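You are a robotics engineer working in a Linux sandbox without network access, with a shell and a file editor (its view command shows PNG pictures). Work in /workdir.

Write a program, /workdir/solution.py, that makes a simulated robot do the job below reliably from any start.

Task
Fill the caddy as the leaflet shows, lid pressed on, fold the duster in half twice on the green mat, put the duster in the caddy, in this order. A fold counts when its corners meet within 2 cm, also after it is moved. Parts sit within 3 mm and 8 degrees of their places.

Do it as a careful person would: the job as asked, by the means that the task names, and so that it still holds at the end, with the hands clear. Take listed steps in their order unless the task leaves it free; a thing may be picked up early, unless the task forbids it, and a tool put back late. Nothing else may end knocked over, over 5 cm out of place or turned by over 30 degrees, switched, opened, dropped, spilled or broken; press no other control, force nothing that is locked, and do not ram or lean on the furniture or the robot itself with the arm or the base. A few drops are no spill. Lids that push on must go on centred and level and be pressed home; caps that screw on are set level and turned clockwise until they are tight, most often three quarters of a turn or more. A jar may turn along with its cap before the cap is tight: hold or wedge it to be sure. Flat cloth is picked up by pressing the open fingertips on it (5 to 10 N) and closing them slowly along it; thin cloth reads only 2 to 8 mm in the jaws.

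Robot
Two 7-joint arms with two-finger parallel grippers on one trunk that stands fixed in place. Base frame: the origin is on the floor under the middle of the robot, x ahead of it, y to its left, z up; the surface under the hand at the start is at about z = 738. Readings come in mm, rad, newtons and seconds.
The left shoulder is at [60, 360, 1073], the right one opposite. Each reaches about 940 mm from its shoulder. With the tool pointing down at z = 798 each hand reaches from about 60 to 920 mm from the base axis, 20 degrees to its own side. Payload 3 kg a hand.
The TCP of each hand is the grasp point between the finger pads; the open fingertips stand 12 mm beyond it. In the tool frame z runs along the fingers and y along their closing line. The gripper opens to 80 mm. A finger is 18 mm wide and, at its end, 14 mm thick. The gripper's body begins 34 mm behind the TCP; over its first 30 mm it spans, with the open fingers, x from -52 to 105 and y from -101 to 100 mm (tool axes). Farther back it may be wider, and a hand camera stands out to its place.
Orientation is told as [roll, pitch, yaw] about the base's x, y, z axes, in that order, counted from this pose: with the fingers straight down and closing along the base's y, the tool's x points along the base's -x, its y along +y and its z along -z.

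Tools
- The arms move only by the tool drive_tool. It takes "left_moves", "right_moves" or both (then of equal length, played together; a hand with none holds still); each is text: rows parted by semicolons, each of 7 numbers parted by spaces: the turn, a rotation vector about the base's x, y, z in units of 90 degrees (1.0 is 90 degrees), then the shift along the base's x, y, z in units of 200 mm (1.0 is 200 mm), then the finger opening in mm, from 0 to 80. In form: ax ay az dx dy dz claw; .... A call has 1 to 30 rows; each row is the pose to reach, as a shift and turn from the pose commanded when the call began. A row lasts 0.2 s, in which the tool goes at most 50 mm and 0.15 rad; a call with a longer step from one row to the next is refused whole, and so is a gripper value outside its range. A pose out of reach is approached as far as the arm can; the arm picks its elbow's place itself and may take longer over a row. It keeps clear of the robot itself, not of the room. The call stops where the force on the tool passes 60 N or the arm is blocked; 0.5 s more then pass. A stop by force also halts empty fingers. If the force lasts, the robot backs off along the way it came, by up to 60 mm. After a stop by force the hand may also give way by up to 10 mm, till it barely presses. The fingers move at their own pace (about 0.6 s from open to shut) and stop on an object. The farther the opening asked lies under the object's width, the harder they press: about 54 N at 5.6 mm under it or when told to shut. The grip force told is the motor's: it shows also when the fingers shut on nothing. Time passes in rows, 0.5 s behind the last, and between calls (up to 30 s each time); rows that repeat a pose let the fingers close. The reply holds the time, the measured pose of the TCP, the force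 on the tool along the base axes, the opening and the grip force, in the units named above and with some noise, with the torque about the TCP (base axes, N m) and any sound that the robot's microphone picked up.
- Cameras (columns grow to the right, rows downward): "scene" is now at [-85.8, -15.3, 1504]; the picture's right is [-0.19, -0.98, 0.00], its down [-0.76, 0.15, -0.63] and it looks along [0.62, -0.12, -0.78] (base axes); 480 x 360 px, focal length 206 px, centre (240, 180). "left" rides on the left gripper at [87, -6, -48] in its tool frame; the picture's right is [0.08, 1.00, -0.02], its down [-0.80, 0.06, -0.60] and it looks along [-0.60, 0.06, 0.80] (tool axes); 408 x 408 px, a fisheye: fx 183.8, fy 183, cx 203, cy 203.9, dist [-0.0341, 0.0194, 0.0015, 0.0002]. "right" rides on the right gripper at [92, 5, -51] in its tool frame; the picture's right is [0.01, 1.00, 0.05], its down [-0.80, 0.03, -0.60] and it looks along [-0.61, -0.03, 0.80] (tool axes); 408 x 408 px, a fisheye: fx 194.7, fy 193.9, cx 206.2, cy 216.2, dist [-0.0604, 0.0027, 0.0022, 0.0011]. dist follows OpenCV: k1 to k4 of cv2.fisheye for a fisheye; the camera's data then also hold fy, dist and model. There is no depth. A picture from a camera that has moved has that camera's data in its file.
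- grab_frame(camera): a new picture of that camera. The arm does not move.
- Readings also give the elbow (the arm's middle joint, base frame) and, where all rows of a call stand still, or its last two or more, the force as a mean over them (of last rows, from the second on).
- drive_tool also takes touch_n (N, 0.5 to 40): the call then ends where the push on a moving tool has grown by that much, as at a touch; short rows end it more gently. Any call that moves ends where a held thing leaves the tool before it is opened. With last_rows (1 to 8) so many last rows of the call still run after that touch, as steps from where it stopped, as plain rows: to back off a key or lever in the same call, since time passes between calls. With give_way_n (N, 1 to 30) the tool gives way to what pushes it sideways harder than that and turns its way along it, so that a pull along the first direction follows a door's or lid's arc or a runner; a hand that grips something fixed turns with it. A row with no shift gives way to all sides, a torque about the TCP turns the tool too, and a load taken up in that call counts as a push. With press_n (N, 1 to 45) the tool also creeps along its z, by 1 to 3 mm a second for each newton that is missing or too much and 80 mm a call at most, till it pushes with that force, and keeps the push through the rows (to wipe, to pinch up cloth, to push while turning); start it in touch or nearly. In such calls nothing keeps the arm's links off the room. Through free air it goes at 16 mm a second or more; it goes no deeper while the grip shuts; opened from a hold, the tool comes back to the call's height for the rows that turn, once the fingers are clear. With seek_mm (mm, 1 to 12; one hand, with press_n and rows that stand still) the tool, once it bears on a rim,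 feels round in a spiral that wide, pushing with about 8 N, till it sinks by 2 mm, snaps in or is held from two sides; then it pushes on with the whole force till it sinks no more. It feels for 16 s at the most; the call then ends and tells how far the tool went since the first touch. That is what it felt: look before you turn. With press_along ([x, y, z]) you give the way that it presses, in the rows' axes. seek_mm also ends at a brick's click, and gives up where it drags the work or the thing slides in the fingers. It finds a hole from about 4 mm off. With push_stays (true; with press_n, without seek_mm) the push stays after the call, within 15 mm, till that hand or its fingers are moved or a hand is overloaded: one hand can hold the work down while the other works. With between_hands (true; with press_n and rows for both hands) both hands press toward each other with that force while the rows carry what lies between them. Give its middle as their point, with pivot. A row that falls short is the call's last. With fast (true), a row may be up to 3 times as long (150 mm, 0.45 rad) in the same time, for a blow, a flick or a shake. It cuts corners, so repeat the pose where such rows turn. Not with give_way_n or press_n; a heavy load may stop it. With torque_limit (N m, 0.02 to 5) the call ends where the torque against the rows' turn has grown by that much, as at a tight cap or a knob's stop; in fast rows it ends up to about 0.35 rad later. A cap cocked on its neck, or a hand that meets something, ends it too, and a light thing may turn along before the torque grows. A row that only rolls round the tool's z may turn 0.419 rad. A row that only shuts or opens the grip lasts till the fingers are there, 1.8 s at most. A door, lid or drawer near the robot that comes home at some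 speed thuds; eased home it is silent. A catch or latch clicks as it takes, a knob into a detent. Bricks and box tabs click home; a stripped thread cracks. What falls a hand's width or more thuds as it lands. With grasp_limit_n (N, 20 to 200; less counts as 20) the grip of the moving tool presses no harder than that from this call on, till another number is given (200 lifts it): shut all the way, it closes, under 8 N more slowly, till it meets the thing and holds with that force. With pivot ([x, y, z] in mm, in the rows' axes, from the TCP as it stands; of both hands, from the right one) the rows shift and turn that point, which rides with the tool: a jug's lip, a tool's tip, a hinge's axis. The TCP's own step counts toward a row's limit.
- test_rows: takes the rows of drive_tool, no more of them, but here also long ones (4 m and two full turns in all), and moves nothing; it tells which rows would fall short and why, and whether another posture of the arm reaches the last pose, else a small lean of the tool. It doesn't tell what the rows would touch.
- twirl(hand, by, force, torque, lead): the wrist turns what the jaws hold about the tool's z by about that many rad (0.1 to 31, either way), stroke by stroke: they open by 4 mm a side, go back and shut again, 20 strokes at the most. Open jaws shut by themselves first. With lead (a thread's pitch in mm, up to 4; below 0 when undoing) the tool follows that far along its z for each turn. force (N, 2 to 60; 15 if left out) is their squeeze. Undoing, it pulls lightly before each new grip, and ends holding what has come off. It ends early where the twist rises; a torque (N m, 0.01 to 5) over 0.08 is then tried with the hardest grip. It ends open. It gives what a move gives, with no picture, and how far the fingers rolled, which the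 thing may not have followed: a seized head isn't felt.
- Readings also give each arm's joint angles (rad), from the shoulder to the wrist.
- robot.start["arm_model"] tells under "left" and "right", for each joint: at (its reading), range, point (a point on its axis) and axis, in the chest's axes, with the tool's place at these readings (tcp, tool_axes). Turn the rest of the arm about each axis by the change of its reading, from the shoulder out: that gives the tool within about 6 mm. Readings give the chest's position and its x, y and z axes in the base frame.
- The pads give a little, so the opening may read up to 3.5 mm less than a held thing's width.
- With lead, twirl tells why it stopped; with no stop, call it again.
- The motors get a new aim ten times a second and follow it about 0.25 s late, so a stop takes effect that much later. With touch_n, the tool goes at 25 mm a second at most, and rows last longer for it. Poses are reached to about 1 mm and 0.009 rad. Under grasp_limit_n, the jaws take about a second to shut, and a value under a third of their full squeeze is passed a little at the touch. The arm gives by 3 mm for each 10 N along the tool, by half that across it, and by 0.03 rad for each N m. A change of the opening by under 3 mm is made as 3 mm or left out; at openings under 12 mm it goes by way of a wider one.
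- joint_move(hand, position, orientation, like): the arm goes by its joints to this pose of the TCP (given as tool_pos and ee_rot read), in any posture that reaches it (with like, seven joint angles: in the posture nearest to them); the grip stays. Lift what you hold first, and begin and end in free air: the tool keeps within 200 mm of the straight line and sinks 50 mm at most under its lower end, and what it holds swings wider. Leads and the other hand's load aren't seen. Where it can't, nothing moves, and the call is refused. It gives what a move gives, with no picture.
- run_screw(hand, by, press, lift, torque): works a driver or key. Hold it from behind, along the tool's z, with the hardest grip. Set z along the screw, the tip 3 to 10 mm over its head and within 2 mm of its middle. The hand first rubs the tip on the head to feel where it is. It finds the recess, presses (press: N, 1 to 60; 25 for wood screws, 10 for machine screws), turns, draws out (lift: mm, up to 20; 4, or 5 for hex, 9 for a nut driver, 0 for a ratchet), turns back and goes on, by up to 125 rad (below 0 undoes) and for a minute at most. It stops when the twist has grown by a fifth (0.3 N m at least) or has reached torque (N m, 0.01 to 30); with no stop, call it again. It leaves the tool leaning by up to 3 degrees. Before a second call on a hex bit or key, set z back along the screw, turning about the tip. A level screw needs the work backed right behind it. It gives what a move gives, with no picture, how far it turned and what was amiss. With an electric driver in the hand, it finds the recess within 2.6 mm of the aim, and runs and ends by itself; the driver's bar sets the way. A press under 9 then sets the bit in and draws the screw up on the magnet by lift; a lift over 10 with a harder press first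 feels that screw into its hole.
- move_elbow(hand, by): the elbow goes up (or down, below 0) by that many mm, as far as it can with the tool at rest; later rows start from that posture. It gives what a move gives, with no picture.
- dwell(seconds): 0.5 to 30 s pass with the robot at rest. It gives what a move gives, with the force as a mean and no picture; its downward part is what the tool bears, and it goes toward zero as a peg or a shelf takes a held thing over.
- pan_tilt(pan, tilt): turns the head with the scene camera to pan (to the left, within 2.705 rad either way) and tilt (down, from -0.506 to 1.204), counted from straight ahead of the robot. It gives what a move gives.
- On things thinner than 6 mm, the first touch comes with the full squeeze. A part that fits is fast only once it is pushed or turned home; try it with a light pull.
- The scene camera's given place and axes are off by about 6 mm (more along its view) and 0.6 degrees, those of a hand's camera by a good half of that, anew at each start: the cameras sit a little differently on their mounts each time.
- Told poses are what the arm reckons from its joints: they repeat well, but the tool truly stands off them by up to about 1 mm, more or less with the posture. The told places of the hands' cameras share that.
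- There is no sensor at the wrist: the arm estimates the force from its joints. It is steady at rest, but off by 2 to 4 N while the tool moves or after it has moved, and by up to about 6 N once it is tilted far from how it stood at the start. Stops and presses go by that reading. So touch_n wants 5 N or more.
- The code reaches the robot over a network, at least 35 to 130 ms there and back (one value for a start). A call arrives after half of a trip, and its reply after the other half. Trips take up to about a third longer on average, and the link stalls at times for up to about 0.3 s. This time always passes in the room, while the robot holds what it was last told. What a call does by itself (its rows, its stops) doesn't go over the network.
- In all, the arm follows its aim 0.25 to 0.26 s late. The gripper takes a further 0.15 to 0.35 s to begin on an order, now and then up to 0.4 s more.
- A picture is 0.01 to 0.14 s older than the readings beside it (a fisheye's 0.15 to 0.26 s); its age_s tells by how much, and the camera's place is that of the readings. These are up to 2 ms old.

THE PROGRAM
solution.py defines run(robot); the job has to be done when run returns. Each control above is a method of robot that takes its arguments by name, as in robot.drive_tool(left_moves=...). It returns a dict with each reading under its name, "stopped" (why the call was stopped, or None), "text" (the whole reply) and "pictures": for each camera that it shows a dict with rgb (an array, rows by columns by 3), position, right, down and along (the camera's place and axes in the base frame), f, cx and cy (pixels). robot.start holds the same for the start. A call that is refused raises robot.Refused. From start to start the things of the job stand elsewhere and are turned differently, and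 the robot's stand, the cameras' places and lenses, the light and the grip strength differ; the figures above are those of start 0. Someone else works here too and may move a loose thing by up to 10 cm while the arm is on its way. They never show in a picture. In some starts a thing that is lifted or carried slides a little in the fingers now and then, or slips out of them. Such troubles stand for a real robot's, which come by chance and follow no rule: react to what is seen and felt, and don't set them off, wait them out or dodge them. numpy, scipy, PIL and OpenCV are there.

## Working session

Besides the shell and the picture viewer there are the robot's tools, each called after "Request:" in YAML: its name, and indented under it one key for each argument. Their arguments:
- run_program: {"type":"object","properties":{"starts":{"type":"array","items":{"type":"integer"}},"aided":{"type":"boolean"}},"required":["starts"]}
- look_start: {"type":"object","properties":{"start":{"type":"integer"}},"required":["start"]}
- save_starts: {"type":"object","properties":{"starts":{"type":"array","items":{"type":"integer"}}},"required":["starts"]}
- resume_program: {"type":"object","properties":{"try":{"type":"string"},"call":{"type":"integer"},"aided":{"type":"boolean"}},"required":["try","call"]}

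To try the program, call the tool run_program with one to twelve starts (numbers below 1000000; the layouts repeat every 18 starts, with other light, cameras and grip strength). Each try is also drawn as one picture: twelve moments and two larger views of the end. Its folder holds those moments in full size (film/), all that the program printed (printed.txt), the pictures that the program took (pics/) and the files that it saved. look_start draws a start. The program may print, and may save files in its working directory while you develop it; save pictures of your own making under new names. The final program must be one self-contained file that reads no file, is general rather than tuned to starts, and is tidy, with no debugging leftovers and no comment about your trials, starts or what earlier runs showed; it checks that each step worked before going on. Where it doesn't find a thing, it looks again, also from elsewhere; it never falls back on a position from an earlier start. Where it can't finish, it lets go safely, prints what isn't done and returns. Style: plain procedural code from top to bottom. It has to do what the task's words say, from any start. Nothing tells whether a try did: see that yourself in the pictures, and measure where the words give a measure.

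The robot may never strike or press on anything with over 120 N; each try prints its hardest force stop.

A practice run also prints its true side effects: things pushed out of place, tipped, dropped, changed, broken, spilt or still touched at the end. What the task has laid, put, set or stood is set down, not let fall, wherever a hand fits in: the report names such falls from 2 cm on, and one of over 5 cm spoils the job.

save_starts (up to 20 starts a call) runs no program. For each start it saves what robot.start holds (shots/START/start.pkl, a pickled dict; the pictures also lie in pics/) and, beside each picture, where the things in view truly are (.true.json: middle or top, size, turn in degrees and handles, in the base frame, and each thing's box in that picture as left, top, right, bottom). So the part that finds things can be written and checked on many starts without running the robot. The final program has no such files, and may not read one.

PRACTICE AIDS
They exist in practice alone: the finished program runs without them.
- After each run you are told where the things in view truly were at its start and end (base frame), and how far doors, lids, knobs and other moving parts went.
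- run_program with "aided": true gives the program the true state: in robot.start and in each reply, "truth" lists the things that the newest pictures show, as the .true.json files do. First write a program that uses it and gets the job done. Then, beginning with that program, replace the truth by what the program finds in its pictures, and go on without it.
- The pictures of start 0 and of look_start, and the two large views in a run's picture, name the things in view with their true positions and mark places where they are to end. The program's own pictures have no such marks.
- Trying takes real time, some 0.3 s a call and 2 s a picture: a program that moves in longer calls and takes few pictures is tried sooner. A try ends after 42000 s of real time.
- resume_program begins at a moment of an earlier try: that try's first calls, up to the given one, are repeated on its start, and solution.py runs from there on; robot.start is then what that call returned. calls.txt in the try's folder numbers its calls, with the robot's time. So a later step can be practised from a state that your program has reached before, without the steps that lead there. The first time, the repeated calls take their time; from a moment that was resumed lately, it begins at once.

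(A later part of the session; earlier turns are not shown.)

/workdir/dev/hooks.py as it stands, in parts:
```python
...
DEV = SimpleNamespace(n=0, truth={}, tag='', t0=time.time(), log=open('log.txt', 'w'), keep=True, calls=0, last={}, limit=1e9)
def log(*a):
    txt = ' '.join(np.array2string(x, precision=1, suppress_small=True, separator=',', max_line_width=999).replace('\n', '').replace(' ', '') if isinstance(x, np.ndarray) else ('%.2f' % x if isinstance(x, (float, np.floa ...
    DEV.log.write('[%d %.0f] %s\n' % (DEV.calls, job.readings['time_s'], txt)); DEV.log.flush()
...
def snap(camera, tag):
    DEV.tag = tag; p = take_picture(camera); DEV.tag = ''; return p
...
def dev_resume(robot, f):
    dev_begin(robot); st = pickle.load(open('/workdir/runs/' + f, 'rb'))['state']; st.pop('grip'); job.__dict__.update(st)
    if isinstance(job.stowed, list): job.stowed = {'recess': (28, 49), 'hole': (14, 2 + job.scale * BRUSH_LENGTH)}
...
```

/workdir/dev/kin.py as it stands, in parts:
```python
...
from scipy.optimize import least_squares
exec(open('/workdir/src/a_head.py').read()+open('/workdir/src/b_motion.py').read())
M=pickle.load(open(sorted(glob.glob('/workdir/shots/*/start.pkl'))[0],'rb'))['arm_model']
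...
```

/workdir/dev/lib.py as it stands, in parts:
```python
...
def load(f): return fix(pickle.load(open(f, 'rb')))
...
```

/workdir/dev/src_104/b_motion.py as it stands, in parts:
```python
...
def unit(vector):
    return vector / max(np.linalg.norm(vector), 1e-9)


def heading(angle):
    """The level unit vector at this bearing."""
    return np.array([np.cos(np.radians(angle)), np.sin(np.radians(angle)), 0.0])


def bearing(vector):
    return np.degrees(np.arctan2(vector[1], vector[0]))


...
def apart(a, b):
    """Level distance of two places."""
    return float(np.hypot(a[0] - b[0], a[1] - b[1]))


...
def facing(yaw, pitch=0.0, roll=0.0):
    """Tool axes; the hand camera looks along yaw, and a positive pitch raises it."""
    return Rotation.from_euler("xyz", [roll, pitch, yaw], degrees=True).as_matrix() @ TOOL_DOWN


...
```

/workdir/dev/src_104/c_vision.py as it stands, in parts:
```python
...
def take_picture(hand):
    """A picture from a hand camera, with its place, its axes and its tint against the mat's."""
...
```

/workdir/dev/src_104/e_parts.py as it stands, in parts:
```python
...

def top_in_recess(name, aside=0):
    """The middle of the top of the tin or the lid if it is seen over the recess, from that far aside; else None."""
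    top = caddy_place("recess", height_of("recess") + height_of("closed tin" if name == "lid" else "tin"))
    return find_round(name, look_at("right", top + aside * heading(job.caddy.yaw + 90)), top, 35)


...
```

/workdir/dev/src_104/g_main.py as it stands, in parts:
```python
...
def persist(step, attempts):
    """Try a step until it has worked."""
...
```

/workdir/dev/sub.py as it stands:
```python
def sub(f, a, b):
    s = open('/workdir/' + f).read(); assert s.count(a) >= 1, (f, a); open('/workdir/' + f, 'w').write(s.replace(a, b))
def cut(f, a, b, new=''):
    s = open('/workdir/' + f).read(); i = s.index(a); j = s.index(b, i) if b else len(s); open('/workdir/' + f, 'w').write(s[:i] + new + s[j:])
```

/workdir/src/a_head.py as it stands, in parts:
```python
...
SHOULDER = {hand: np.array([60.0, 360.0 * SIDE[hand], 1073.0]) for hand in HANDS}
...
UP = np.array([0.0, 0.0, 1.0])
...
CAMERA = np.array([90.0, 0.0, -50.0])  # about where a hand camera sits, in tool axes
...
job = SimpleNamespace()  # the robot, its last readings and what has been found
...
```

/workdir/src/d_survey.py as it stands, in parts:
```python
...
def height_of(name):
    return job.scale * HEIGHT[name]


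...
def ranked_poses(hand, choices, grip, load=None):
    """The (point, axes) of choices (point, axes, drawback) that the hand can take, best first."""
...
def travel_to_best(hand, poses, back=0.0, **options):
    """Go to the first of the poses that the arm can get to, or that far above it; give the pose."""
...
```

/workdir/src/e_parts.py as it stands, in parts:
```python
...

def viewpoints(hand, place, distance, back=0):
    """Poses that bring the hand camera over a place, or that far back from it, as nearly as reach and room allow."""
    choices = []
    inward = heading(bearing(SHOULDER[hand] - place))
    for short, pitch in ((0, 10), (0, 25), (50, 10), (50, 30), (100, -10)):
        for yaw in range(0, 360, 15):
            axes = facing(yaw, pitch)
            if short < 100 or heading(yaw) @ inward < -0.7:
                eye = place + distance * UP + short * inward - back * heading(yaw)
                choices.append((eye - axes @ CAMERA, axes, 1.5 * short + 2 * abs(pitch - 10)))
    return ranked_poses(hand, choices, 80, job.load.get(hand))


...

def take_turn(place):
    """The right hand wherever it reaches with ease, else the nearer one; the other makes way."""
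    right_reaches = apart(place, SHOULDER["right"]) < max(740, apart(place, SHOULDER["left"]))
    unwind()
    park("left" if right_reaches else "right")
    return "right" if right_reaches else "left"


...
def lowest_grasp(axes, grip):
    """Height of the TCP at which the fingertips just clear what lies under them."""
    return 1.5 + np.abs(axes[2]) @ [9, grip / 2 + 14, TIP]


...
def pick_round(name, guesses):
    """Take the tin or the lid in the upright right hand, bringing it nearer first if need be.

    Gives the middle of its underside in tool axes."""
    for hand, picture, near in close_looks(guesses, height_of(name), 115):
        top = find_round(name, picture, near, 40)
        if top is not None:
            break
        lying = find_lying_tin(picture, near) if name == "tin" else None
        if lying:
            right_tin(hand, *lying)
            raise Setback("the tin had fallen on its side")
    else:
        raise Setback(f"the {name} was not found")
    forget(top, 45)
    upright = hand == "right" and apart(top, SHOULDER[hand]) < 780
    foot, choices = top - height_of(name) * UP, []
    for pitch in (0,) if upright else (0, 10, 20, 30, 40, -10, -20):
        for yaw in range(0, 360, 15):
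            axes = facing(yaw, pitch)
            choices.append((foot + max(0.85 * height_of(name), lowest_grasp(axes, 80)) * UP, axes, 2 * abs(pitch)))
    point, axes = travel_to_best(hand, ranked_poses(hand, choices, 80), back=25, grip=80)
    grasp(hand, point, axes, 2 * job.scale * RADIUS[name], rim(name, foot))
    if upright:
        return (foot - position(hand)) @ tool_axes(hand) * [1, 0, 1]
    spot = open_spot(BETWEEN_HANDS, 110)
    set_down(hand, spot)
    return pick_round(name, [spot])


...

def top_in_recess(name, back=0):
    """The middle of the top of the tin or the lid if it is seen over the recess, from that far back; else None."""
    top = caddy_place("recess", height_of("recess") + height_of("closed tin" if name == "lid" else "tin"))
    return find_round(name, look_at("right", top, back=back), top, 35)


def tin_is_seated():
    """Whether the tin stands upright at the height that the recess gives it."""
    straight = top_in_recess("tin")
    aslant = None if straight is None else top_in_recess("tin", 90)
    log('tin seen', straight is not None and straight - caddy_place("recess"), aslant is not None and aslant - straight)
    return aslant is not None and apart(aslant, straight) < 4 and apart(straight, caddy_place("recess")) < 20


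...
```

View /tmp/a.png

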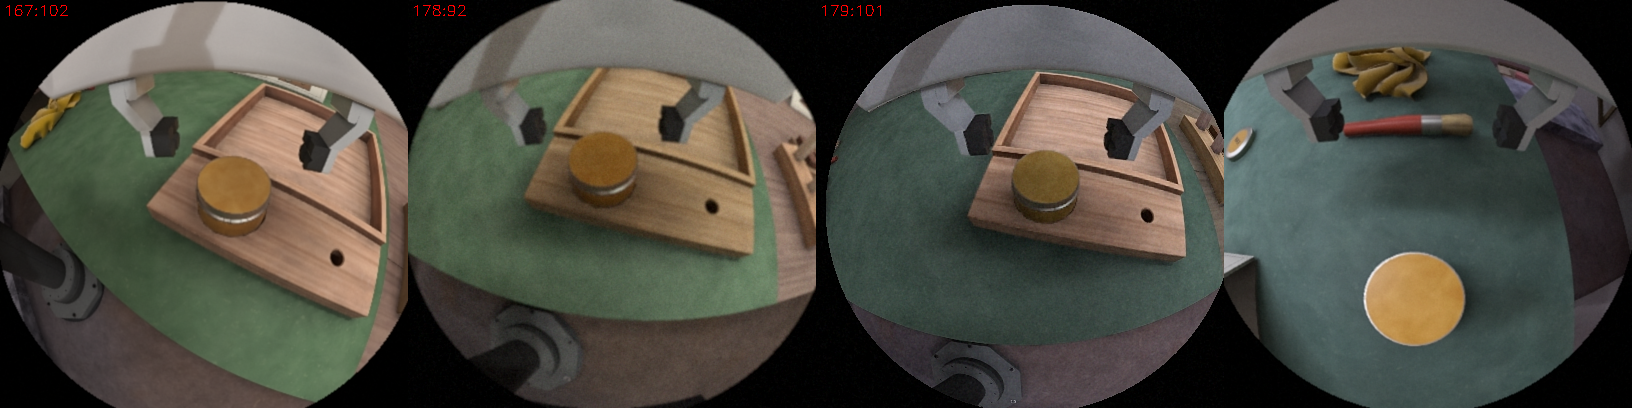

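```bash
cd /workdir && python - <<'E'
exec(open('dev/sub.py').read())
f='src/e_parts.py'
cut(f,'def viewpoints(','def take_turn','''def viewpoints(hand, place, distance, aside=0):
    """Poses that show a place to the hand camera from above, or as nearly so as reach and room allow."""
    choices = []
    inward = heading(bearing(SHOULDER[hand] - place))
    for (short, pitch), yaw in product(((0, 10), (0, 25), (50, 10), (50, 30), (100, -10)), range(0, 360, 15)):
        eye, axes = place + aside + distance * UP + short * inward, facing(yaw, pitch)
        sight = unit(place - eye) @ axes
        if sight @ CAMERA_AXIS > 0.77 and -sight[0] < 0.8 * sight[2]:
            choices.append((eye - axes @ CAMERA, axes, 1.5 * short + 2 * abs(pitch - 10)))
    return ranked_poses(hand, choices, 80, job.load.get(hand))


def look_at(hand, place, distance=115, aside=0):
    travel_to_best(hand, viewpoints(hand, place, distance, aside), hold=1)
    return take_picture(hand)


''')
sub('src/a_head.py','''in tool axes
BETWEEN''','''in tool axes
CAMERA_AXIS = np.array([-0.6, 0.0, 0.8])  # and about where it looks
BETWEEN''')
sub(f,'''def top_in_recess(name, back=0):
    """The middle of the top of the tin or the lid if it is seen over the recess, from that far back; else None."""''','''def top_in_recess(name, aside=0):
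    """The middle of the top of the tin or the lid if it is seen over the recess, from that far aside; else None."""''')
sub(f,'look_at("right", top, back=back), top, 35)','look_at("right", top, aside=aside * heading(job.caddy.yaw + 90)), top, 35)')
sub(f,'top_in_recess("tin", 90)','top_in_recess("tin", 80)')
sub(f,'apart(aslant, straight) < 4 and','apart(aslant, straight) < 3.6 and')
sub(f,'''    for pitch in (0,) if upright else (0, 10, 20, 30, 40, -10, -20):
        for yaw in range(0, 360, 15):
            axes = facing(yaw, pitch)
            choices.append((foot + max(0.85 * height_of(name), lowest_grasp(axes, 80)) * UP, axes, 2 * abs(pitch)))
''','''    slants = [(0, 0)] if upright else [(pitch, 0) for pitch in range(-20, 41, 10)] + [(43, 6), (43, 11)]
    for (pitch, short), yaw in product(slants, bearing(SHOULDER[hand] - top) + np.arange(0, 360, 15)):
        axes = facing(yaw, pitch)
        point = foot + short * heading(yaw) + max(0.85 * height_of(name), lowest_grasp(axes, 80)) * UP
        choices.append((point, axes, 2 * abs(pitch) + 5 * short))
''')
E
cat > dev/x_parts.py <<'E'
import glob
def run(robot):
    s = os.getcwd().split('start')[-1]
    try:
        dev_resume(robot, sorted(glob.glob(f'/workdir/runs/*_start{s}/snap*end.pkl'))[-1][14:]); DEV.limit = job.readings['time_s'] + 300; DEV.short = 1
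        persist(seat_tin, 2)
    except Exception as e:
        log('CRASH', traceback.format_exc()[-600:])
    snap('right', 'end')
E
dev/build.sh dev/x_parts.py; grep -B3 -A1 "was not found" runs/111_start178/log.txt | cut -c1-120 | head; grep -B3 -A1 "met something" runs/111_start167/log.txt | cut -c1-120 | head
```

```text
[247 314] tin seen [0.9,-0.3,54.1] False
[247 314] SETBACK seat_tin the tin does not stand in its recess
[271 340] tin seen [1.,1.2,54.1] False
[313 390] SETBACK seat_tin the tin was not found
[334 416] tin seen False False
[254 349] tin seen [0.,1.1,53.7] False
[254 349] SETBACK seat_tin the tin does not stand in its recess
[278 377] tin seen [0.5,1.3,53.7] False
[315 426] SETBACK seat_tin the fingers met something on their way down
[336 451] tin seen False False
```

```bash
cd /workdir && ls && wc -l src/*.py && cat dev/build.sh && cat dev/x_parts.py && cat dev/x_full.py
```

```text
__pycache__
dev
pics
runs
shots
solution.py
src
start0
tmp
   46 src/a_head.py
  183 src/b_motion.py
  112 src/c_vision.py
  240 src/d_survey.py
  439 src/e_parts.py
  304 src/f_cloth.py
  179 src/f_fold.py
   50 src/g_main.py
 1553 total
#!/bin/bash
# build.sh [experiment]  : dev build with hooks; no argument: final build
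cd /workdir
if [ -z "$1" ]; then cat src/*.py > solution.py; else cat src/*.py dev/hooks.py "$@" > solution.py; fi
python -m py_compile solution.py && python -m pyflakes solution.py 2>/dev/null | head
import glob
def run(robot):
    s = os.getcwd().split('start')[-1]
    try:
        dev_resume(robot, sorted(glob.glob(f'/workdir/runs/*_start{s}/snap*end.pkl'))[-1][14:]); DEV.limit = job.readings['time_s'] + 300; DEV.short = 1
        persist(seat_tin, 2)
    except Exception as e:
        log('CRASH', traceback.format_exc()[-600:])
    snap('right', 'end')
def run(robot):
    try:
        dev_begin(robot); DEV.keep = False; DEV.limit = 800
        persist(find_caddy, 3)
        for step in (seat_tin, close_tin, stand_brush): persist(step, 7)
        DEV.keep = True; snap('right', 'filled'); log('FILLED', job.scale); DEV.short = 1
        DEV.limit = job.readings['time_s'] + 1000
        persist(fold_once, 3); persist(fold_again, 2); persist(stow_duster, 2); log('DONE')
    except Exception as e:
        log('CRASH', traceback.format_exc()[-600:])
    DEV.keep = True; snap('right', 'end')
```

```bash
cd /workdir && cat src/a_head.py src/b_motion.py
```

```text
"""Fill the waxing caddy, fold the duster in half twice and lay it in the caddy.

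Lengths are in mm, angles in degrees and places in the base frame.
"""
from contextlib import suppress
from itertools import product
from types import SimpleNamespace

import cv2
import numpy as np
from scipy import ndimage
from scipy.optimize import least_squares
from scipy.spatial import cKDTree
from scipy.spatial.transform import Rotation

HANDS = ("left", "right")
SIDE = {"left": 1, "right": -1}
SHOULDER = {hand: np.array([60.0, 360.0 * SIDE[hand], 1073.0]) for hand in HANDS}
TOOL_DOWN = np.diag([-1.0, 1.0, -1.0])
UP = np.array([0.0, 0.0, 1.0])
TIP = 12.0  # fingertips beyond the TCP
CAMERA = np.array([90.0, 0.0, -50.0])  # about where a hand camera sits, in tool axes
CAMERA_AXIS = np.array([-0.6, 0.0, 0.8])  # and about where it looks
BETWEEN_HANDS = (520.0, -60.0)  # a place that both hands reach with ease
PINCH = 44.0  # finger opening from which cloth is pinched up
OVERHANG = 22.0  # how far folded cloth juts over the table's edge to be taken by its faces
MIDDLE = 180.0  # how far behind the table's edge the middle of the duster lies while it is worked on
CELL = 3.0  # mesh of the map of the work place
TALL = 290.0  # height assumed for bulky things that are no part of the job

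# Usual sizes of the things; the true ones differ by a factor that is measured.
RADIUS = {"tin": 26.3, "lid": 27.0, "label": 19.2, "recess": 27.0, "hole": 7.6}
HEIGHT = {"tin": 39.0, "lid": 11.0, "closed tin": 43.0, "brush": 20.0, "duster": 45.0,
          "block": 20.0, "wall": 29.0, "tray": 5.5, "recess": 11.3, "hole": 2.0}
CADDY_SIZE = (280.0, 210.0)
IN_CADDY = {"recess": (-105.0, 43.0), "hole": (-105.0, -54.2), "tray": (35.0, 0.0)}  # ahead, to the left
BRUSH_LENGTH, HANDLE_LENGTH = 118.7, 74.0
DUSTER = 290.0

job = SimpleNamespace()  # the robot, its last readings and what has been found


class Setback(Exception):
    """An attempt at a step went wrong."""


# ---------------------------------------------------------------- geometry

def unit(vector):
    return vector / max(np.linalg.norm(vector), 1e-9)


def heading(angle):
    """The level unit vector at this bearing."""
    return np.array([np.cos(np.radians(angle)), np.sin(np.radians(angle)), 0.0])


def bearing(vector):
    return np.degrees(np.arctan2(vector[1], vector[0]))


def wrap(angle):
    return (angle + 180.0) % 360.0 - 180.0


def apart(a, b):
    """Level distance of two places."""
    return float(np.hypot(a[0] - b[0], a[1] - b[1]))


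def above(place, height):
    """The point at this height over the mat."""
    return np.array([place[0], place[1], job.table + height])


def turned(axis, angle):
    return Rotation.from_rotvec(np.radians(angle) * unit(axis)).as_matrix()


def facing(yaw, pitch=0.0, roll=0.0):
    """Tool axes; the hand camera looks along yaw, and a positive pitch raises it."""
    return Rotation.from_euler("xyz", [roll, pitch, yaw], degrees=True).as_matrix() @ TOOL_DOWN


def tilt_and_yaw(hand, point, axes):
    """Split tool axes into a level rotation vector and a yaw within the wrist's range."""
    swing = np.cross(-UP, axes[:, 2])
    tilt = unit(swing) * np.arctan2(np.linalg.norm(swing), -axes[2, 2])
    yaw = bearing(Rotation.from_rotvec(-tilt).apply(-axes[:, 0]))
    middle = bearing(point - SHOULDER[hand]) - 45 * SIDE[hand]
    return tilt, middle + wrap(yaw - middle)


def wrist_twist(hand, point, axes):
    """How far the last joint stands from the middle of its range."""
    middle = bearing(point - SHOULDER[hand]) - 45 * SIDE[hand]
    return tilt_and_yaw(hand, point, axes)[1] - middle


def reach_left(hand, point, axes):
    """Reach to spare at this pose; below zero the arm can't take it."""
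    to_wrist = point - 207 * axes[:, 2] - SHOULDER[hand]
    along = to_wrist @ axes[:, 2]
    stretch = np.hypot(along, np.linalg.norm(to_wrist - along * axes[:, 2]) - 88)
    return min(720 - stretch, (stretch - 140) / 3, 2 * (155 - abs(wrist_twist(hand, point, axes))))


def leaning_out(point, axes):
    """A pose of the right hand at a point, leaning away from the shoulder as little as its reach allows."""
    leans = [turned(np.cross(point - SHOULDER["right"], UP), lean) @ axes for lean in range(0, 52, 4)]
    return point, next((axes for axes in leans if reach_left("right", point, axes) > 12), leans[-1])


# ---------------------------------------------------------------- motion

def position(hand):
    return np.array(job.readings[hand + "_tool_pos"], float)


def tool_axes(hand):
    return Rotation.from_euler("xyz", job.readings[hand + "_ee_rot"]).as_matrix() @ TOOL_DOWN


def force(hand):
    return np.array(job.readings[hand + "_wrist_force"], float)


def opening(hand):
    return float(job.readings[hand + "_grip_width"])


def row_texts(poses):
    """{hand: [(point, axes, grip), ...]} in the form that drive_tool takes."""
    texts = {}
    for hand, rows in poses.items():
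        lines, last = [], np.zeros(3)
        for point, axes, grip in rows:
            turn = Rotation.from_matrix(axes @ tool_axes(hand).T).as_rotvec()
            last = turn if np.linalg.norm(turn - last) < np.pi else turn - 2 * np.pi * unit(turn)
            numbers = [*last / (np.pi / 2), *(point - position(hand)) / 200, grip]
            lines.append(" ".join(f"{number:.5f}" for number in numbers))
        texts[hand + "_moves"] = "; ".join(lines)
    return texts


def drive(poses, **options):
    """Play {hand: [(point, axes, grip), ...]}, one pose a row; tell why it stopped early."""
    for first in range(0, len(next(iter(poses.values()))), 30):
        part = {hand: rows[first:first + 30] for hand, rows in poses.items()}
        job.readings.update(job.robot.drive_tool(**row_texts(part), **options))
        job.grip.update({hand: rows[-1][2] for hand, rows in part.items()})
        if job.readings["stopped"] or any(apart(position(hand), rows[-1][0]) > 8 for hand, rows in part.items()):
            break
    return job.readings["stopped"]


def rows_through(stops, step=35.0, grip=None):
    """Rows along straight lines from the present poses through stops, each {hand: (point, axes)}."""
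    poses = {hand: [] for hand in stops[0]}
    last = {hand: (position(hand), *tilt_and_yaw(hand, position(hand), tool_axes(hand))) for hand in poses}
    for stop in stops:
        goal = {hand: (point, *tilt_and_yaw(hand, point, axes)) for hand, (point, axes) in stop.items()}
        count = 1
        for hand in poses:
            way, tilt, yaw = (np.linalg.norm(new - old) for new, old in zip(goal[hand], last[hand]))
            count = max(count, int(np.ceil(max(way / step, (tilt + np.radians(yaw)) / 0.125))))
        for hand in poses:
            for share in np.arange(1, count + 1) / count:
                point, tilt, yaw = (old + share * (new - old) for new, old in zip(goal[hand], last[hand]))
                axes = Rotation.from_rotvec(tilt).as_matrix() @ facing(yaw)
                poses[hand].append((point, axes, job.grip[hand] if grip is None else grip))
        last = goal
    return poses


def move(*stops, step=35.0, hold=0, grip=None, **options):
    poses = rows_through(stops, step, grip)
    return drive({hand: rows + rows[-1:] * hold for hand, rows in poses.items()}, **options)


def arrive(*stops, **options):
    """Move through the stops, and make sure that the hands got to the last one."""
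    def miss():
        return max(np.linalg.norm(position(hand) - point) for hand, (point, _) in stops[-1].items())

    stopped = move(*stops, **options)
    if not stopped and miss() > 5:
        stopped = move(stops[-1], **options)
    if stopped or miss() > 10:
        raise Setback(stopped or "a hand did not get to its place")


def in_reach(*stops):
    """Whether the arms can follow the way through these stops."""
    poses = {hand: rows[::-(1 + len(rows) // 30)][::-1] for hand, rows in rows_through(stops).items()}
    return "fall short" not in job.robot.test_rows(**row_texts(poses))["text"]


def go(hand, point, axes=None, **options):
    return move({hand: (point, tool_axes(hand) if axes is None else axes)}, **options)


def go_exactly(hand, point, axes):
    """Go to a pose and take out what is left of the error."""
    stopped = go(hand, point, axes, hold=1, step=25)
    if not stopped and np.linalg.norm(position(hand) - point) > 0.4:
        stopped = go(hand, point, axes, hold=1)
    return stopped


def shift(hands, offset, **options):
    return move({hand: (position(hand) + offset, tool_axes(hand)) for hand in hands}, **options)


def work_fingers(hands, grips, **options):
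    """Stand still while the fingers go through these openings."""
    return drive({hand: [(position(hand), tool_axes(hand), grip) for grip in grips] for hand in hands}, **options)


def touch_down(hand, depth, push=6):
    """Lower the tool until it bears on something; tell whether it did."""
    return bool(go(hand, position(hand) - depth * UP, step=max(3.0, depth / 29), touch_n=push))


def press_down(hand, push):
    """Push slowly on what lies under the tool until it bears this force; tell whether it did."""
    return bool(go(hand, position(hand) - (8 + 0.7 * push) * UP, step=1.5, touch_n=push))
```

```bash
cd /workdir && cat src/c_vision.py src/d_survey.py
```

```text
# ---------------------------------------------------------------- pictures

def take_picture(hand):
    """A picture from a hand camera, with its place, its axes and its tint against the mat's."""
    picture = dict(job.robot.grab_frame(camera=hand)["pictures"][hand])
    picture.update(tcp=position(hand), tool=tool_axes(hand))
    picture.update(corrected_camera(picture, job.camera_error[hand]))
    shade = np.log(cv2.GaussianBlur(picture["rgb"].astype(np.float32), (0, 0), 0.7) + 8)
    picture["tint"] = shade[..., [0, 2]] - shade[..., [1]]
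    if hand not in job.mat_tint:
        grid = level_grid(above(position(hand), 0), 350, 8)
        tints = sample(picture, grid, "tint")[in_view(picture, grid) & (sample(picture, grid)[..., 1] > 35)]
        greenness = -tints[:, 0] - 0.3 * tints[:, 1]
        job.mat_tint[hand] = np.median(tints[greenness > np.percentile(greenness, 92) - 0.08], axis=0)
    picture["tint"] -= job.mat_tint[hand]
    return picture


def corrected_camera(picture, error):
    """The camera's place and axes after a shift and a turn (rad), both in tool axes."""
    axes = np.array([picture["right"], picture["down"], picture["along"]], float)
    return {"place": np.array(picture["position"], float) + picture["tool"] @ error[:3],
            "axes": Rotation.from_rotvec(picture["tool"] @ error[3:]).apply(axes)}


def project(picture, points):
    """Pixels (column, row) of points."""
    local = (points - picture["place"]) @ picture["axes"].T
    radius = np.hypot(local[..., 0], local[..., 1]) + 1e-9
    angle = np.minimum(np.arctan2(radius, local[..., 2]), 1.5)
    scale = angle * np.polyval([*picture["dist"][::-1], 1.0], angle ** 2) / radius
    return local[..., :2] * scale[..., None] * [picture["f"], picture["fy"]] + [picture["cx"], picture["cy"]]


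def in_view(picture, points):
    """Which points lie in the lens's circle and are not hidden by the hand."""
    size = np.array(picture["rgb"].shape[1::-1])
    local = (points - picture["place"]) @ picture["tool"]
    inside = np.linalg.norm(project(picture, points) - size / 2, axis=-1) < 0.475 * size.min()
    return inside & (-local[..., 0] < 1.12 * local[..., 2])


def level_grid(centre, half, cell):
    """A square of level points round centre; the first index runs along x, the second along y."""
    steps = np.arange(-round(half / cell), round(half / cell) + 1) * cell
    x, y = np.meshgrid(centre[0] + steps, centre[1] + steps, indexing="ij")
    return np.stack([x, y, np.full_like(x, centre[2])], -1)


def sample(picture, grid, layer="rgb"):
    """What the picture shows at a grid of points."""
    pixels = project(picture, grid).astype(np.float32)
    return cv2.remap(picture[layer].astype(np.float32), pixels[..., 0], pixels[..., 1], cv2.INTER_LINEAR)


def is_mat(tint):
    return (tint[..., 0] < 0.09) & (np.abs(tint[..., 1]) < 0.16)


def is_warm(tint):
    return (tint[..., 0] > 0.14) & (tint[..., 0] - tint[..., 1] > 0.35)


def yellowness(tint):
    return -tint[..., 1] * (tint[..., 0] > 0.14)


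def redness(tint):
    return tint[..., 0] + 0.6 * np.minimum(tint[..., 1], 0)


def largest_patch(mask):
    labels, count = ndimage.label(mask)
    return labels == 1 + np.bincount(labels.ravel())[1:].argmax() if count else mask


def peak(score):
    return np.unravel_index(score.argmax(), score.shape)


def correlate(image, kernel):
    return cv2.filter2D(image.astype(np.float32), -1, kernel.astype(np.float32))


def circle_scores(picture, grid, radii):
    """For each radius, how clear (0 to 1) a level circle is round each point of the grid."""
    cell = grid[1, 0, 0] - grid[0, 0, 0]
    view = cv2.GaussianBlur(np.log(sample(picture, grid) + 12), (0, 0), max(0.75 / cell, 0.6))
    slope = np.gradient(view, axis=0) + 1j * np.gradient(view, axis=1)
    edges = in_view(picture, grid) * (slope ** 2).sum(-1) / ((np.abs(slope) ** 2).sum(-1) + 0.002 * cell)
    offsets = level_grid(np.zeros(3), max(radii) + 4 * cell, cell) @ [1, 1j, 0]
    scores = []
    for radius in radii:
        ring = np.exp(-((np.abs(offsets) - radius) / max(cell, 0.7)) ** 2)
        ring = ring / ring.sum() * np.exp(2j * np.angle(offsets))
        scores.append(correlate(edges.real, ring.real) + correlate(edges.imag, ring.imag))
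    return np.array(scores)


def find_circle(picture, near, radius, within, slack=0.19):
    """The centre of a level circle of about this radius at the height of near, or None."""
    grid = level_grid(near, within + 1.2 * radius + 4, 0.5)
    scores = circle_scores(picture, grid, np.arange((1 - slack) * radius, (1 + slack) * radius, 0.5))
    scores *= np.linalg.norm(grid - near, axis=-1) <= within
    if scores.max() < 0.55:
        return None
    size, i, j = peak(scores)
    window = np.s_[i - 2:i + 3, j - 2:j + 3]
    weight = np.maximum(scores[size][window] - 0.85 * scores.max(), 0)[..., None]
    return (grid[window] * weight).sum((0, 1)) / weight.sum()


# ---------------------------------------------------------------- the work place

def survey():
    """Look over the whole mat with both hand cameras, from other places each time, and map it."""
    job.surveys += 1
    pictures = []
    lift_hands(200)
    unwind()
    for x, y, spread, pitch in ((690, -160, 230, -8), (690, 150, 250, -8), (560, 60, 230, 0), (470, -70, 350, 15)):
        middle = above((x, y), 380) + 30 * heading(110 * job.surveys)
        move({hand: (middle + [0, spread * SIDE[hand], 0], facing(0, pitch)) for hand in HANDS}, step=45, hold=1, grip=80)
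        pictures += [take_picture(hand) for hand in HANDS]
    park(*HANDS)
    unwind(0.7)
    map_work_place(pictures)
    return pictures


def lift_hands(height):
    move({hand: (above(position(hand), max(position(hand)[2] - job.table, height)), tool_axes(hand)) for hand in HANDS})


def park(*hands):
    move({hand: (above((470, 50 + 470 * SIDE[hand]), 370), facing(0)) for hand in hands}, step=45)


def unwind(limit=1.3):
    """Bring an empty arm whose elbow or wrist has swung round back to its plain posture."""
    for hand in HANDS:
        for x, y in ((600, 300), (520, 400), (660, 420)):
            if np.abs(job.readings[hand + "_joint angles"])[[2, 4]].max() > limit:
                log('wound', hand, np.array(job.readings[hand + "_joint angles"]))
                lift_hands(370)
                park(*HANDS)
                with suppress(job.robot.Refused):
                    job.readings.update(job.robot.joint_move(hand=hand, position=above((x, y * SIDE[hand]), 370).tolist(),
                                                             orientation=[0, 0, 0], like=[0, 0, 0, 2.1, 0, 1, 0]))
                log('unwound', hand, np.array(job.readings[hand + "_joint angles"]))


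def open_spot(near, room):
    """A spot of bare mat near a place, with this much room round it if there is."""
    space = np.minimum(ndimage.distance_transform_edt(job.free) * CELL, room)
    return above(job.grid[peak(space - 0.15 * np.linalg.norm(job.grid - above(near, 0), axis=-1))], 0)


def feel_table():
    """Find the height of the mat by touch."""
    pictures = survey()
    travel("right", above(open_spot(BETWEEN_HANDS, 130), TIP + 35), facing(0), grip=0)
    if not touch_down("right", 75):
        raise Setback("the mat was not felt")
    job.table = position("right")[2] - TIP
    shift(["right"], 110 * UP, grip=80)
    map_work_place(pictures)


def map_work_place(pictures):
    """Find the mat, its free part, the caddy, the duster, the loose parts and what else is in the way."""
    grid = job.grid = level_grid(above((650, -50), 0), 750, CELL)
    views = [(in_view(picture, grid), sample(picture, grid, "tint")) for picture in pictures]
    looks = np.maximum(sum(seen for seen, _ in views), 1)
    free = sum(seen & is_mat(tint) for seen, tint in views) > 0
    free = job.free = largest_patch(ndimage.binary_opening(free, iterations=2))
    if free.sum() * CELL ** 2 < 350 ** 2:
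        raise Setback("the green mat is not in view")
    corners = cv2.boxPoints(cv2.minAreaRect(grid[free][:, :2].astype(np.float32)))
    job.mat = np.array([above(corner, 0) for corner in corners])
    taken = ~free & (depth_inside(job.mat, grid) > 12) & np.any([seen for seen, _ in views], axis=0)

    warmth = np.min([np.where(seen, tint[..., 0], 1) for seen, tint in views], axis=0)
    caddy = rough_caddy(grid, free, taken * np.minimum(warmth, 0.4))
    job.caddy, job.guesses = job.caddy or caddy, {"caddy": caddy.centre}
    near_mat = ndimage.distance_transform_edt(~free) * CELL < 25
    in_caddy = depth_inside(caddy_outline(), grid) > -15
    likely = taken & (near_mat | in_caddy)
    for name in ("tin", "lid"):
        level = grid + height_of(name) * UP
        rings = sum(circle_scores(picture, level, [job.scale * RADIUS[name]])[0] for picture in pictures)
        yellow = sum(in_view(picture, level) * yellowness(sample(picture, level, "tint")).clip(0, 0.3) for picture in pictures)
        yellow = np.minimum(ndimage.uniform_filter(yellow / looks, 7), 0.18)
        job.guesses[name] = best_places(grid, likely * yellow * rings / (looks + 0.5))
    level = grid + HEIGHT["brush"] / 2 * UP
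    red = sum(in_view(picture, level) * redness(sample(picture, level, "tint")) for picture in pictures) / looks
    job.guesses["brush"] = best_places(grid, likely * (ndimage.gaussian_filter(red, 1.2) - 0.5 * ndimage.gaussian_filter(red, 8)))

    warm = sum(seen & is_warm(tint) for seen, tint in views) / looks > 0.6
    duster = largest_patch(ndimage.binary_opening(ndimage.binary_closing(taken & warm & ~in_caddy), iterations=2))
    job.things = {"duster": grid[::2, ::2][duster[::2, ::2]] + HEIGHT["duster"] * UP}
    taken &= ~in_caddy & ~ndimage.binary_dilation(duster, iterations=3)
    bulky = ndimage.binary_opening(taken, iterations=18)
    bulky = ndimage.binary_dilation(bulky, iterations=18, mask=ndimage.binary_opening(taken, iterations=2))
    inward = ndimage.distance_transform_edt(bulky) * CELL
    job.things["others"] = (grid + np.minimum(40 + 3 * inward, TALL)[..., None] * UP)[::3, ::3][bulky[::3, ::3]]
    small = ndimage.binary_opening(taken & ~bulky)
    job.things["parts"] = grid[::2, ::2][small[::2, ::2]] + HEIGHT["tin"] * UP
    sideways = max(job.mat[1] - job.mat[0], job.mat[2] - job.mat[1], key=lambda edge: abs(unit(edge)[1]))
    sideways = sideways * np.sign(sideways @ (job.caddy.centre - job.mat.mean(0)))
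    beyond = (grid - job.mat.mean(0) - sideways / 2) @ unit(sideways)
    fence = grid[::4, ::4][((abs(beyond - 62) < 6) & (depth_inside(job.mat, grid) > -70))[::4, ::4]]
    job.things["beside the mat"] = np.concatenate([fence + height * UP for height in range(20, 221, 40)])


def depth_inside(outline, points):
    """How far points lie inside a convex outline; below zero outside."""
    depths = []
    for corner, following in zip(outline, np.roll(outline, -1, axis=0)):
        normal = unit(np.cross(UP, following - corner))
        depths.append((points - corner) @ normal * np.sign((outline.mean(0) - corner) @ normal))
    return np.min(depths, axis=0)


def rectangle(centre, yaw, length, width):
    return np.array([centre + a * length / 2 * heading(yaw) + b * width / 2 * heading(yaw + 90)
                     for a, b in ((1, 1), (-1, 1), (-1, -1), (1, -1))])


def best_places(grid, score, count=3):
    """The highest peaks of a score, best first."""
    places = []
    for _ in range(count):
        places.append(grid[peak(score)])
        score = np.where(np.linalg.norm(grid - places[-1], axis=-1) < 60, -1, score)
    return places


def rough_caddy(grid, free, warmth):
    """Middle and yaw of the caddy, as the best wood-coloured rectangle of its size with mat round it."""
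    offsets = level_grid(np.zeros(3), 230, CELL)
    best = (-np.inf,)
    for yaw in range(-90, 90, 4):
        depth = depth_inside(rectangle(np.zeros(3), yaw, *CADDY_SIZE), offsets)
        inside, rim = np.clip(depth + 15, 0, 25), np.clip(20 - abs(depth + 20), 0, None)
        score = correlate(free, rim / rim.sum()) + correlate(8 * warmth - 4 * free, inside / inside.sum())
        if score.max() > best[0]:
            best = (score.max(), grid[peak(score)], yaw)
    return SimpleNamespace(centre=best[1], yaw=best[2])


def caddy_outline():
    return rectangle(job.caddy.centre, job.caddy.yaw, *(job.scale * np.array(CADDY_SIZE)))


def caddy_place(name, height=0.0):
    ahead, left = job.scale * np.array(IN_CADDY[name])
    return above(job.caddy.centre + ahead * heading(job.caddy.yaw) + left * heading(job.caddy.yaw + 90), height)


def height_of(name):
    return job.scale * HEIGHT[name]


def forget(place, radius):
    """Take a part off the map of what is in the way."""
    for name in ("parts", "duster"):
        points = job.things[name]
        job.things[name] = points[np.linalg.norm(points[:, :2] - place[:2], axis=1) > radius]


# ---------------------------------------------------------------- keeping clear

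def ground(points):
    """Height of the caddy's surface at these places; zero on the mat."""
    tray = depth_inside(rectangle(caddy_place("tray"), job.caddy.yaw, *[job.scale * CADDY_SIZE[1]] * 2), points)
    return np.select([tray > 9, tray > -3, depth_inside(caddy_outline(), points) > 0],
                     [height_of("tray"), height_of("wall"), height_of("block")], 0.0)


def obstacles():
    """Points on the tops of all things that a hand could meet."""
    grid = level_grid(above(job.caddy.centre, 0), 200, 8).reshape(-1, 3)
    stowed = [level_grid(caddy_place(seat, height), radius, radius / 2).reshape(-1, 3)
              for seat, (radius, top) in job.stowed.items() for height in np.arange(top, 25, -20)]
    return np.concatenate([(grid + ground(grid)[:, None] * UP)[ground(grid) > 0], *job.things.values(), *stowed])


def hand_boxes(grip, load=None):
    """Fingertips, fingers, body, camera, wrist and load as (low, high) corners in tool axes."""
    carried = [[load.points.min(0).clip(max=-12), load.points.max(0)]] if load else []
    return np.array([[[-9, -grip / 2 - 14, -12], [9, grip / 2 + 14, TIP]],
                     [[-13, -grip / 2 - 40, -34], [13, grip / 2 + 40, -12]],
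                     [[-45, -101, -120], [40, 101, -34]],
                     [[40, -28, -80], [108, 28, -33]],
                     [[-60, -60, -280], [60, 60, -120]]] + carried)


def clearance(point, axes, boxes, points):
    """Least distance of points from the boxes of a hand at a pose; below zero inside."""
    local = (points - point) @ axes
    local = local[(np.abs(local[:, :2]) < 150).all(1)]
    gaps = np.abs(local[:, None] - boxes.mean(1)) - (boxes[:, 1] - boxes[:, 0]) / 2
    return gaps.max(-1).min(initial=100)


def ranked_poses(hand, choices, grip, load=None):
    """The (point, axes) of choices (point, axes, drawback) that the hand can take, best first."""
    points, boxes, ranked = obstacles(), hand_boxes(grip, load), []
    yaw_now = tilt_and_yaw(hand, position(hand), tool_axes(hand))[1]
    for point, axes, drawback in choices:
        spare = reach_left(hand, point, axes)
        room = clearance(point, axes, boxes, points) if spare > 5 else -np.inf
        if room > -6:
            turn = abs(tilt_and_yaw(hand, point, axes)[1] - yaw_now)
            ranked.append((3 * min(room, 20) + min(spare, 50) - 0.1 * turn - drawback, point, axes))
    return [entry[1:] for entry in sorted(ranked, key=lambda entry: -entry[0])]


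def route(hand, point, axes):
    """Stops that lead up, across and down to a pose; a load is carried as low as can be."""
    load = job.load.get(hand)
    points, boxes, heights = obstacles(), hand_boxes(opening(hand), load), []
    way = [(position(hand), tool_axes(hand))] + [row[:2] for row in rows_through([{hand: (point, axes)}], 24 if load else 38)[hand]]
    for place, place_axes in way:
        height = 14 - (load.points @ place_axes[2]).min() if load else max(place[2] - job.table, 100)
        while height < 380 and clearance(above(place, height), place_axes, boxes, points) < 16:
            height += 6
        heights.append(height)
    heights = ndimage.maximum_filter1d(heights, 3 if load else 5)
    return [{hand: (above(place, height), place_axes)} for (place, place_axes), height in zip(way, heights)] + [{hand: (point, axes)}]


def travel(hand, point, axes, **options):
    arrive(*route(hand, point, axes), step=25 if hand in job.load else 40, **options)


def travel_to_best(hand, poses, back=0.0, **options):
    """Go to the first of the poses that the arm can get to, or that far above it; give the pose."""
    if not job.load:
        unwind(1.6)
    for _ in range(10):
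        if not poses:
            break
        point, axes = poses[0]
        if in_reach(*route(hand, point + back * UP, axes), {hand: (point, axes)}):
            travel(hand, point + back * UP, axes, **options)
            return point, axes
        poses = sorted(poses[1:], key=lambda pose: np.sum(pose[1] * axes) > 2.85)  # unlike poses first
    raise Setback(f"a place is out of the {hand} hand's reach")
```

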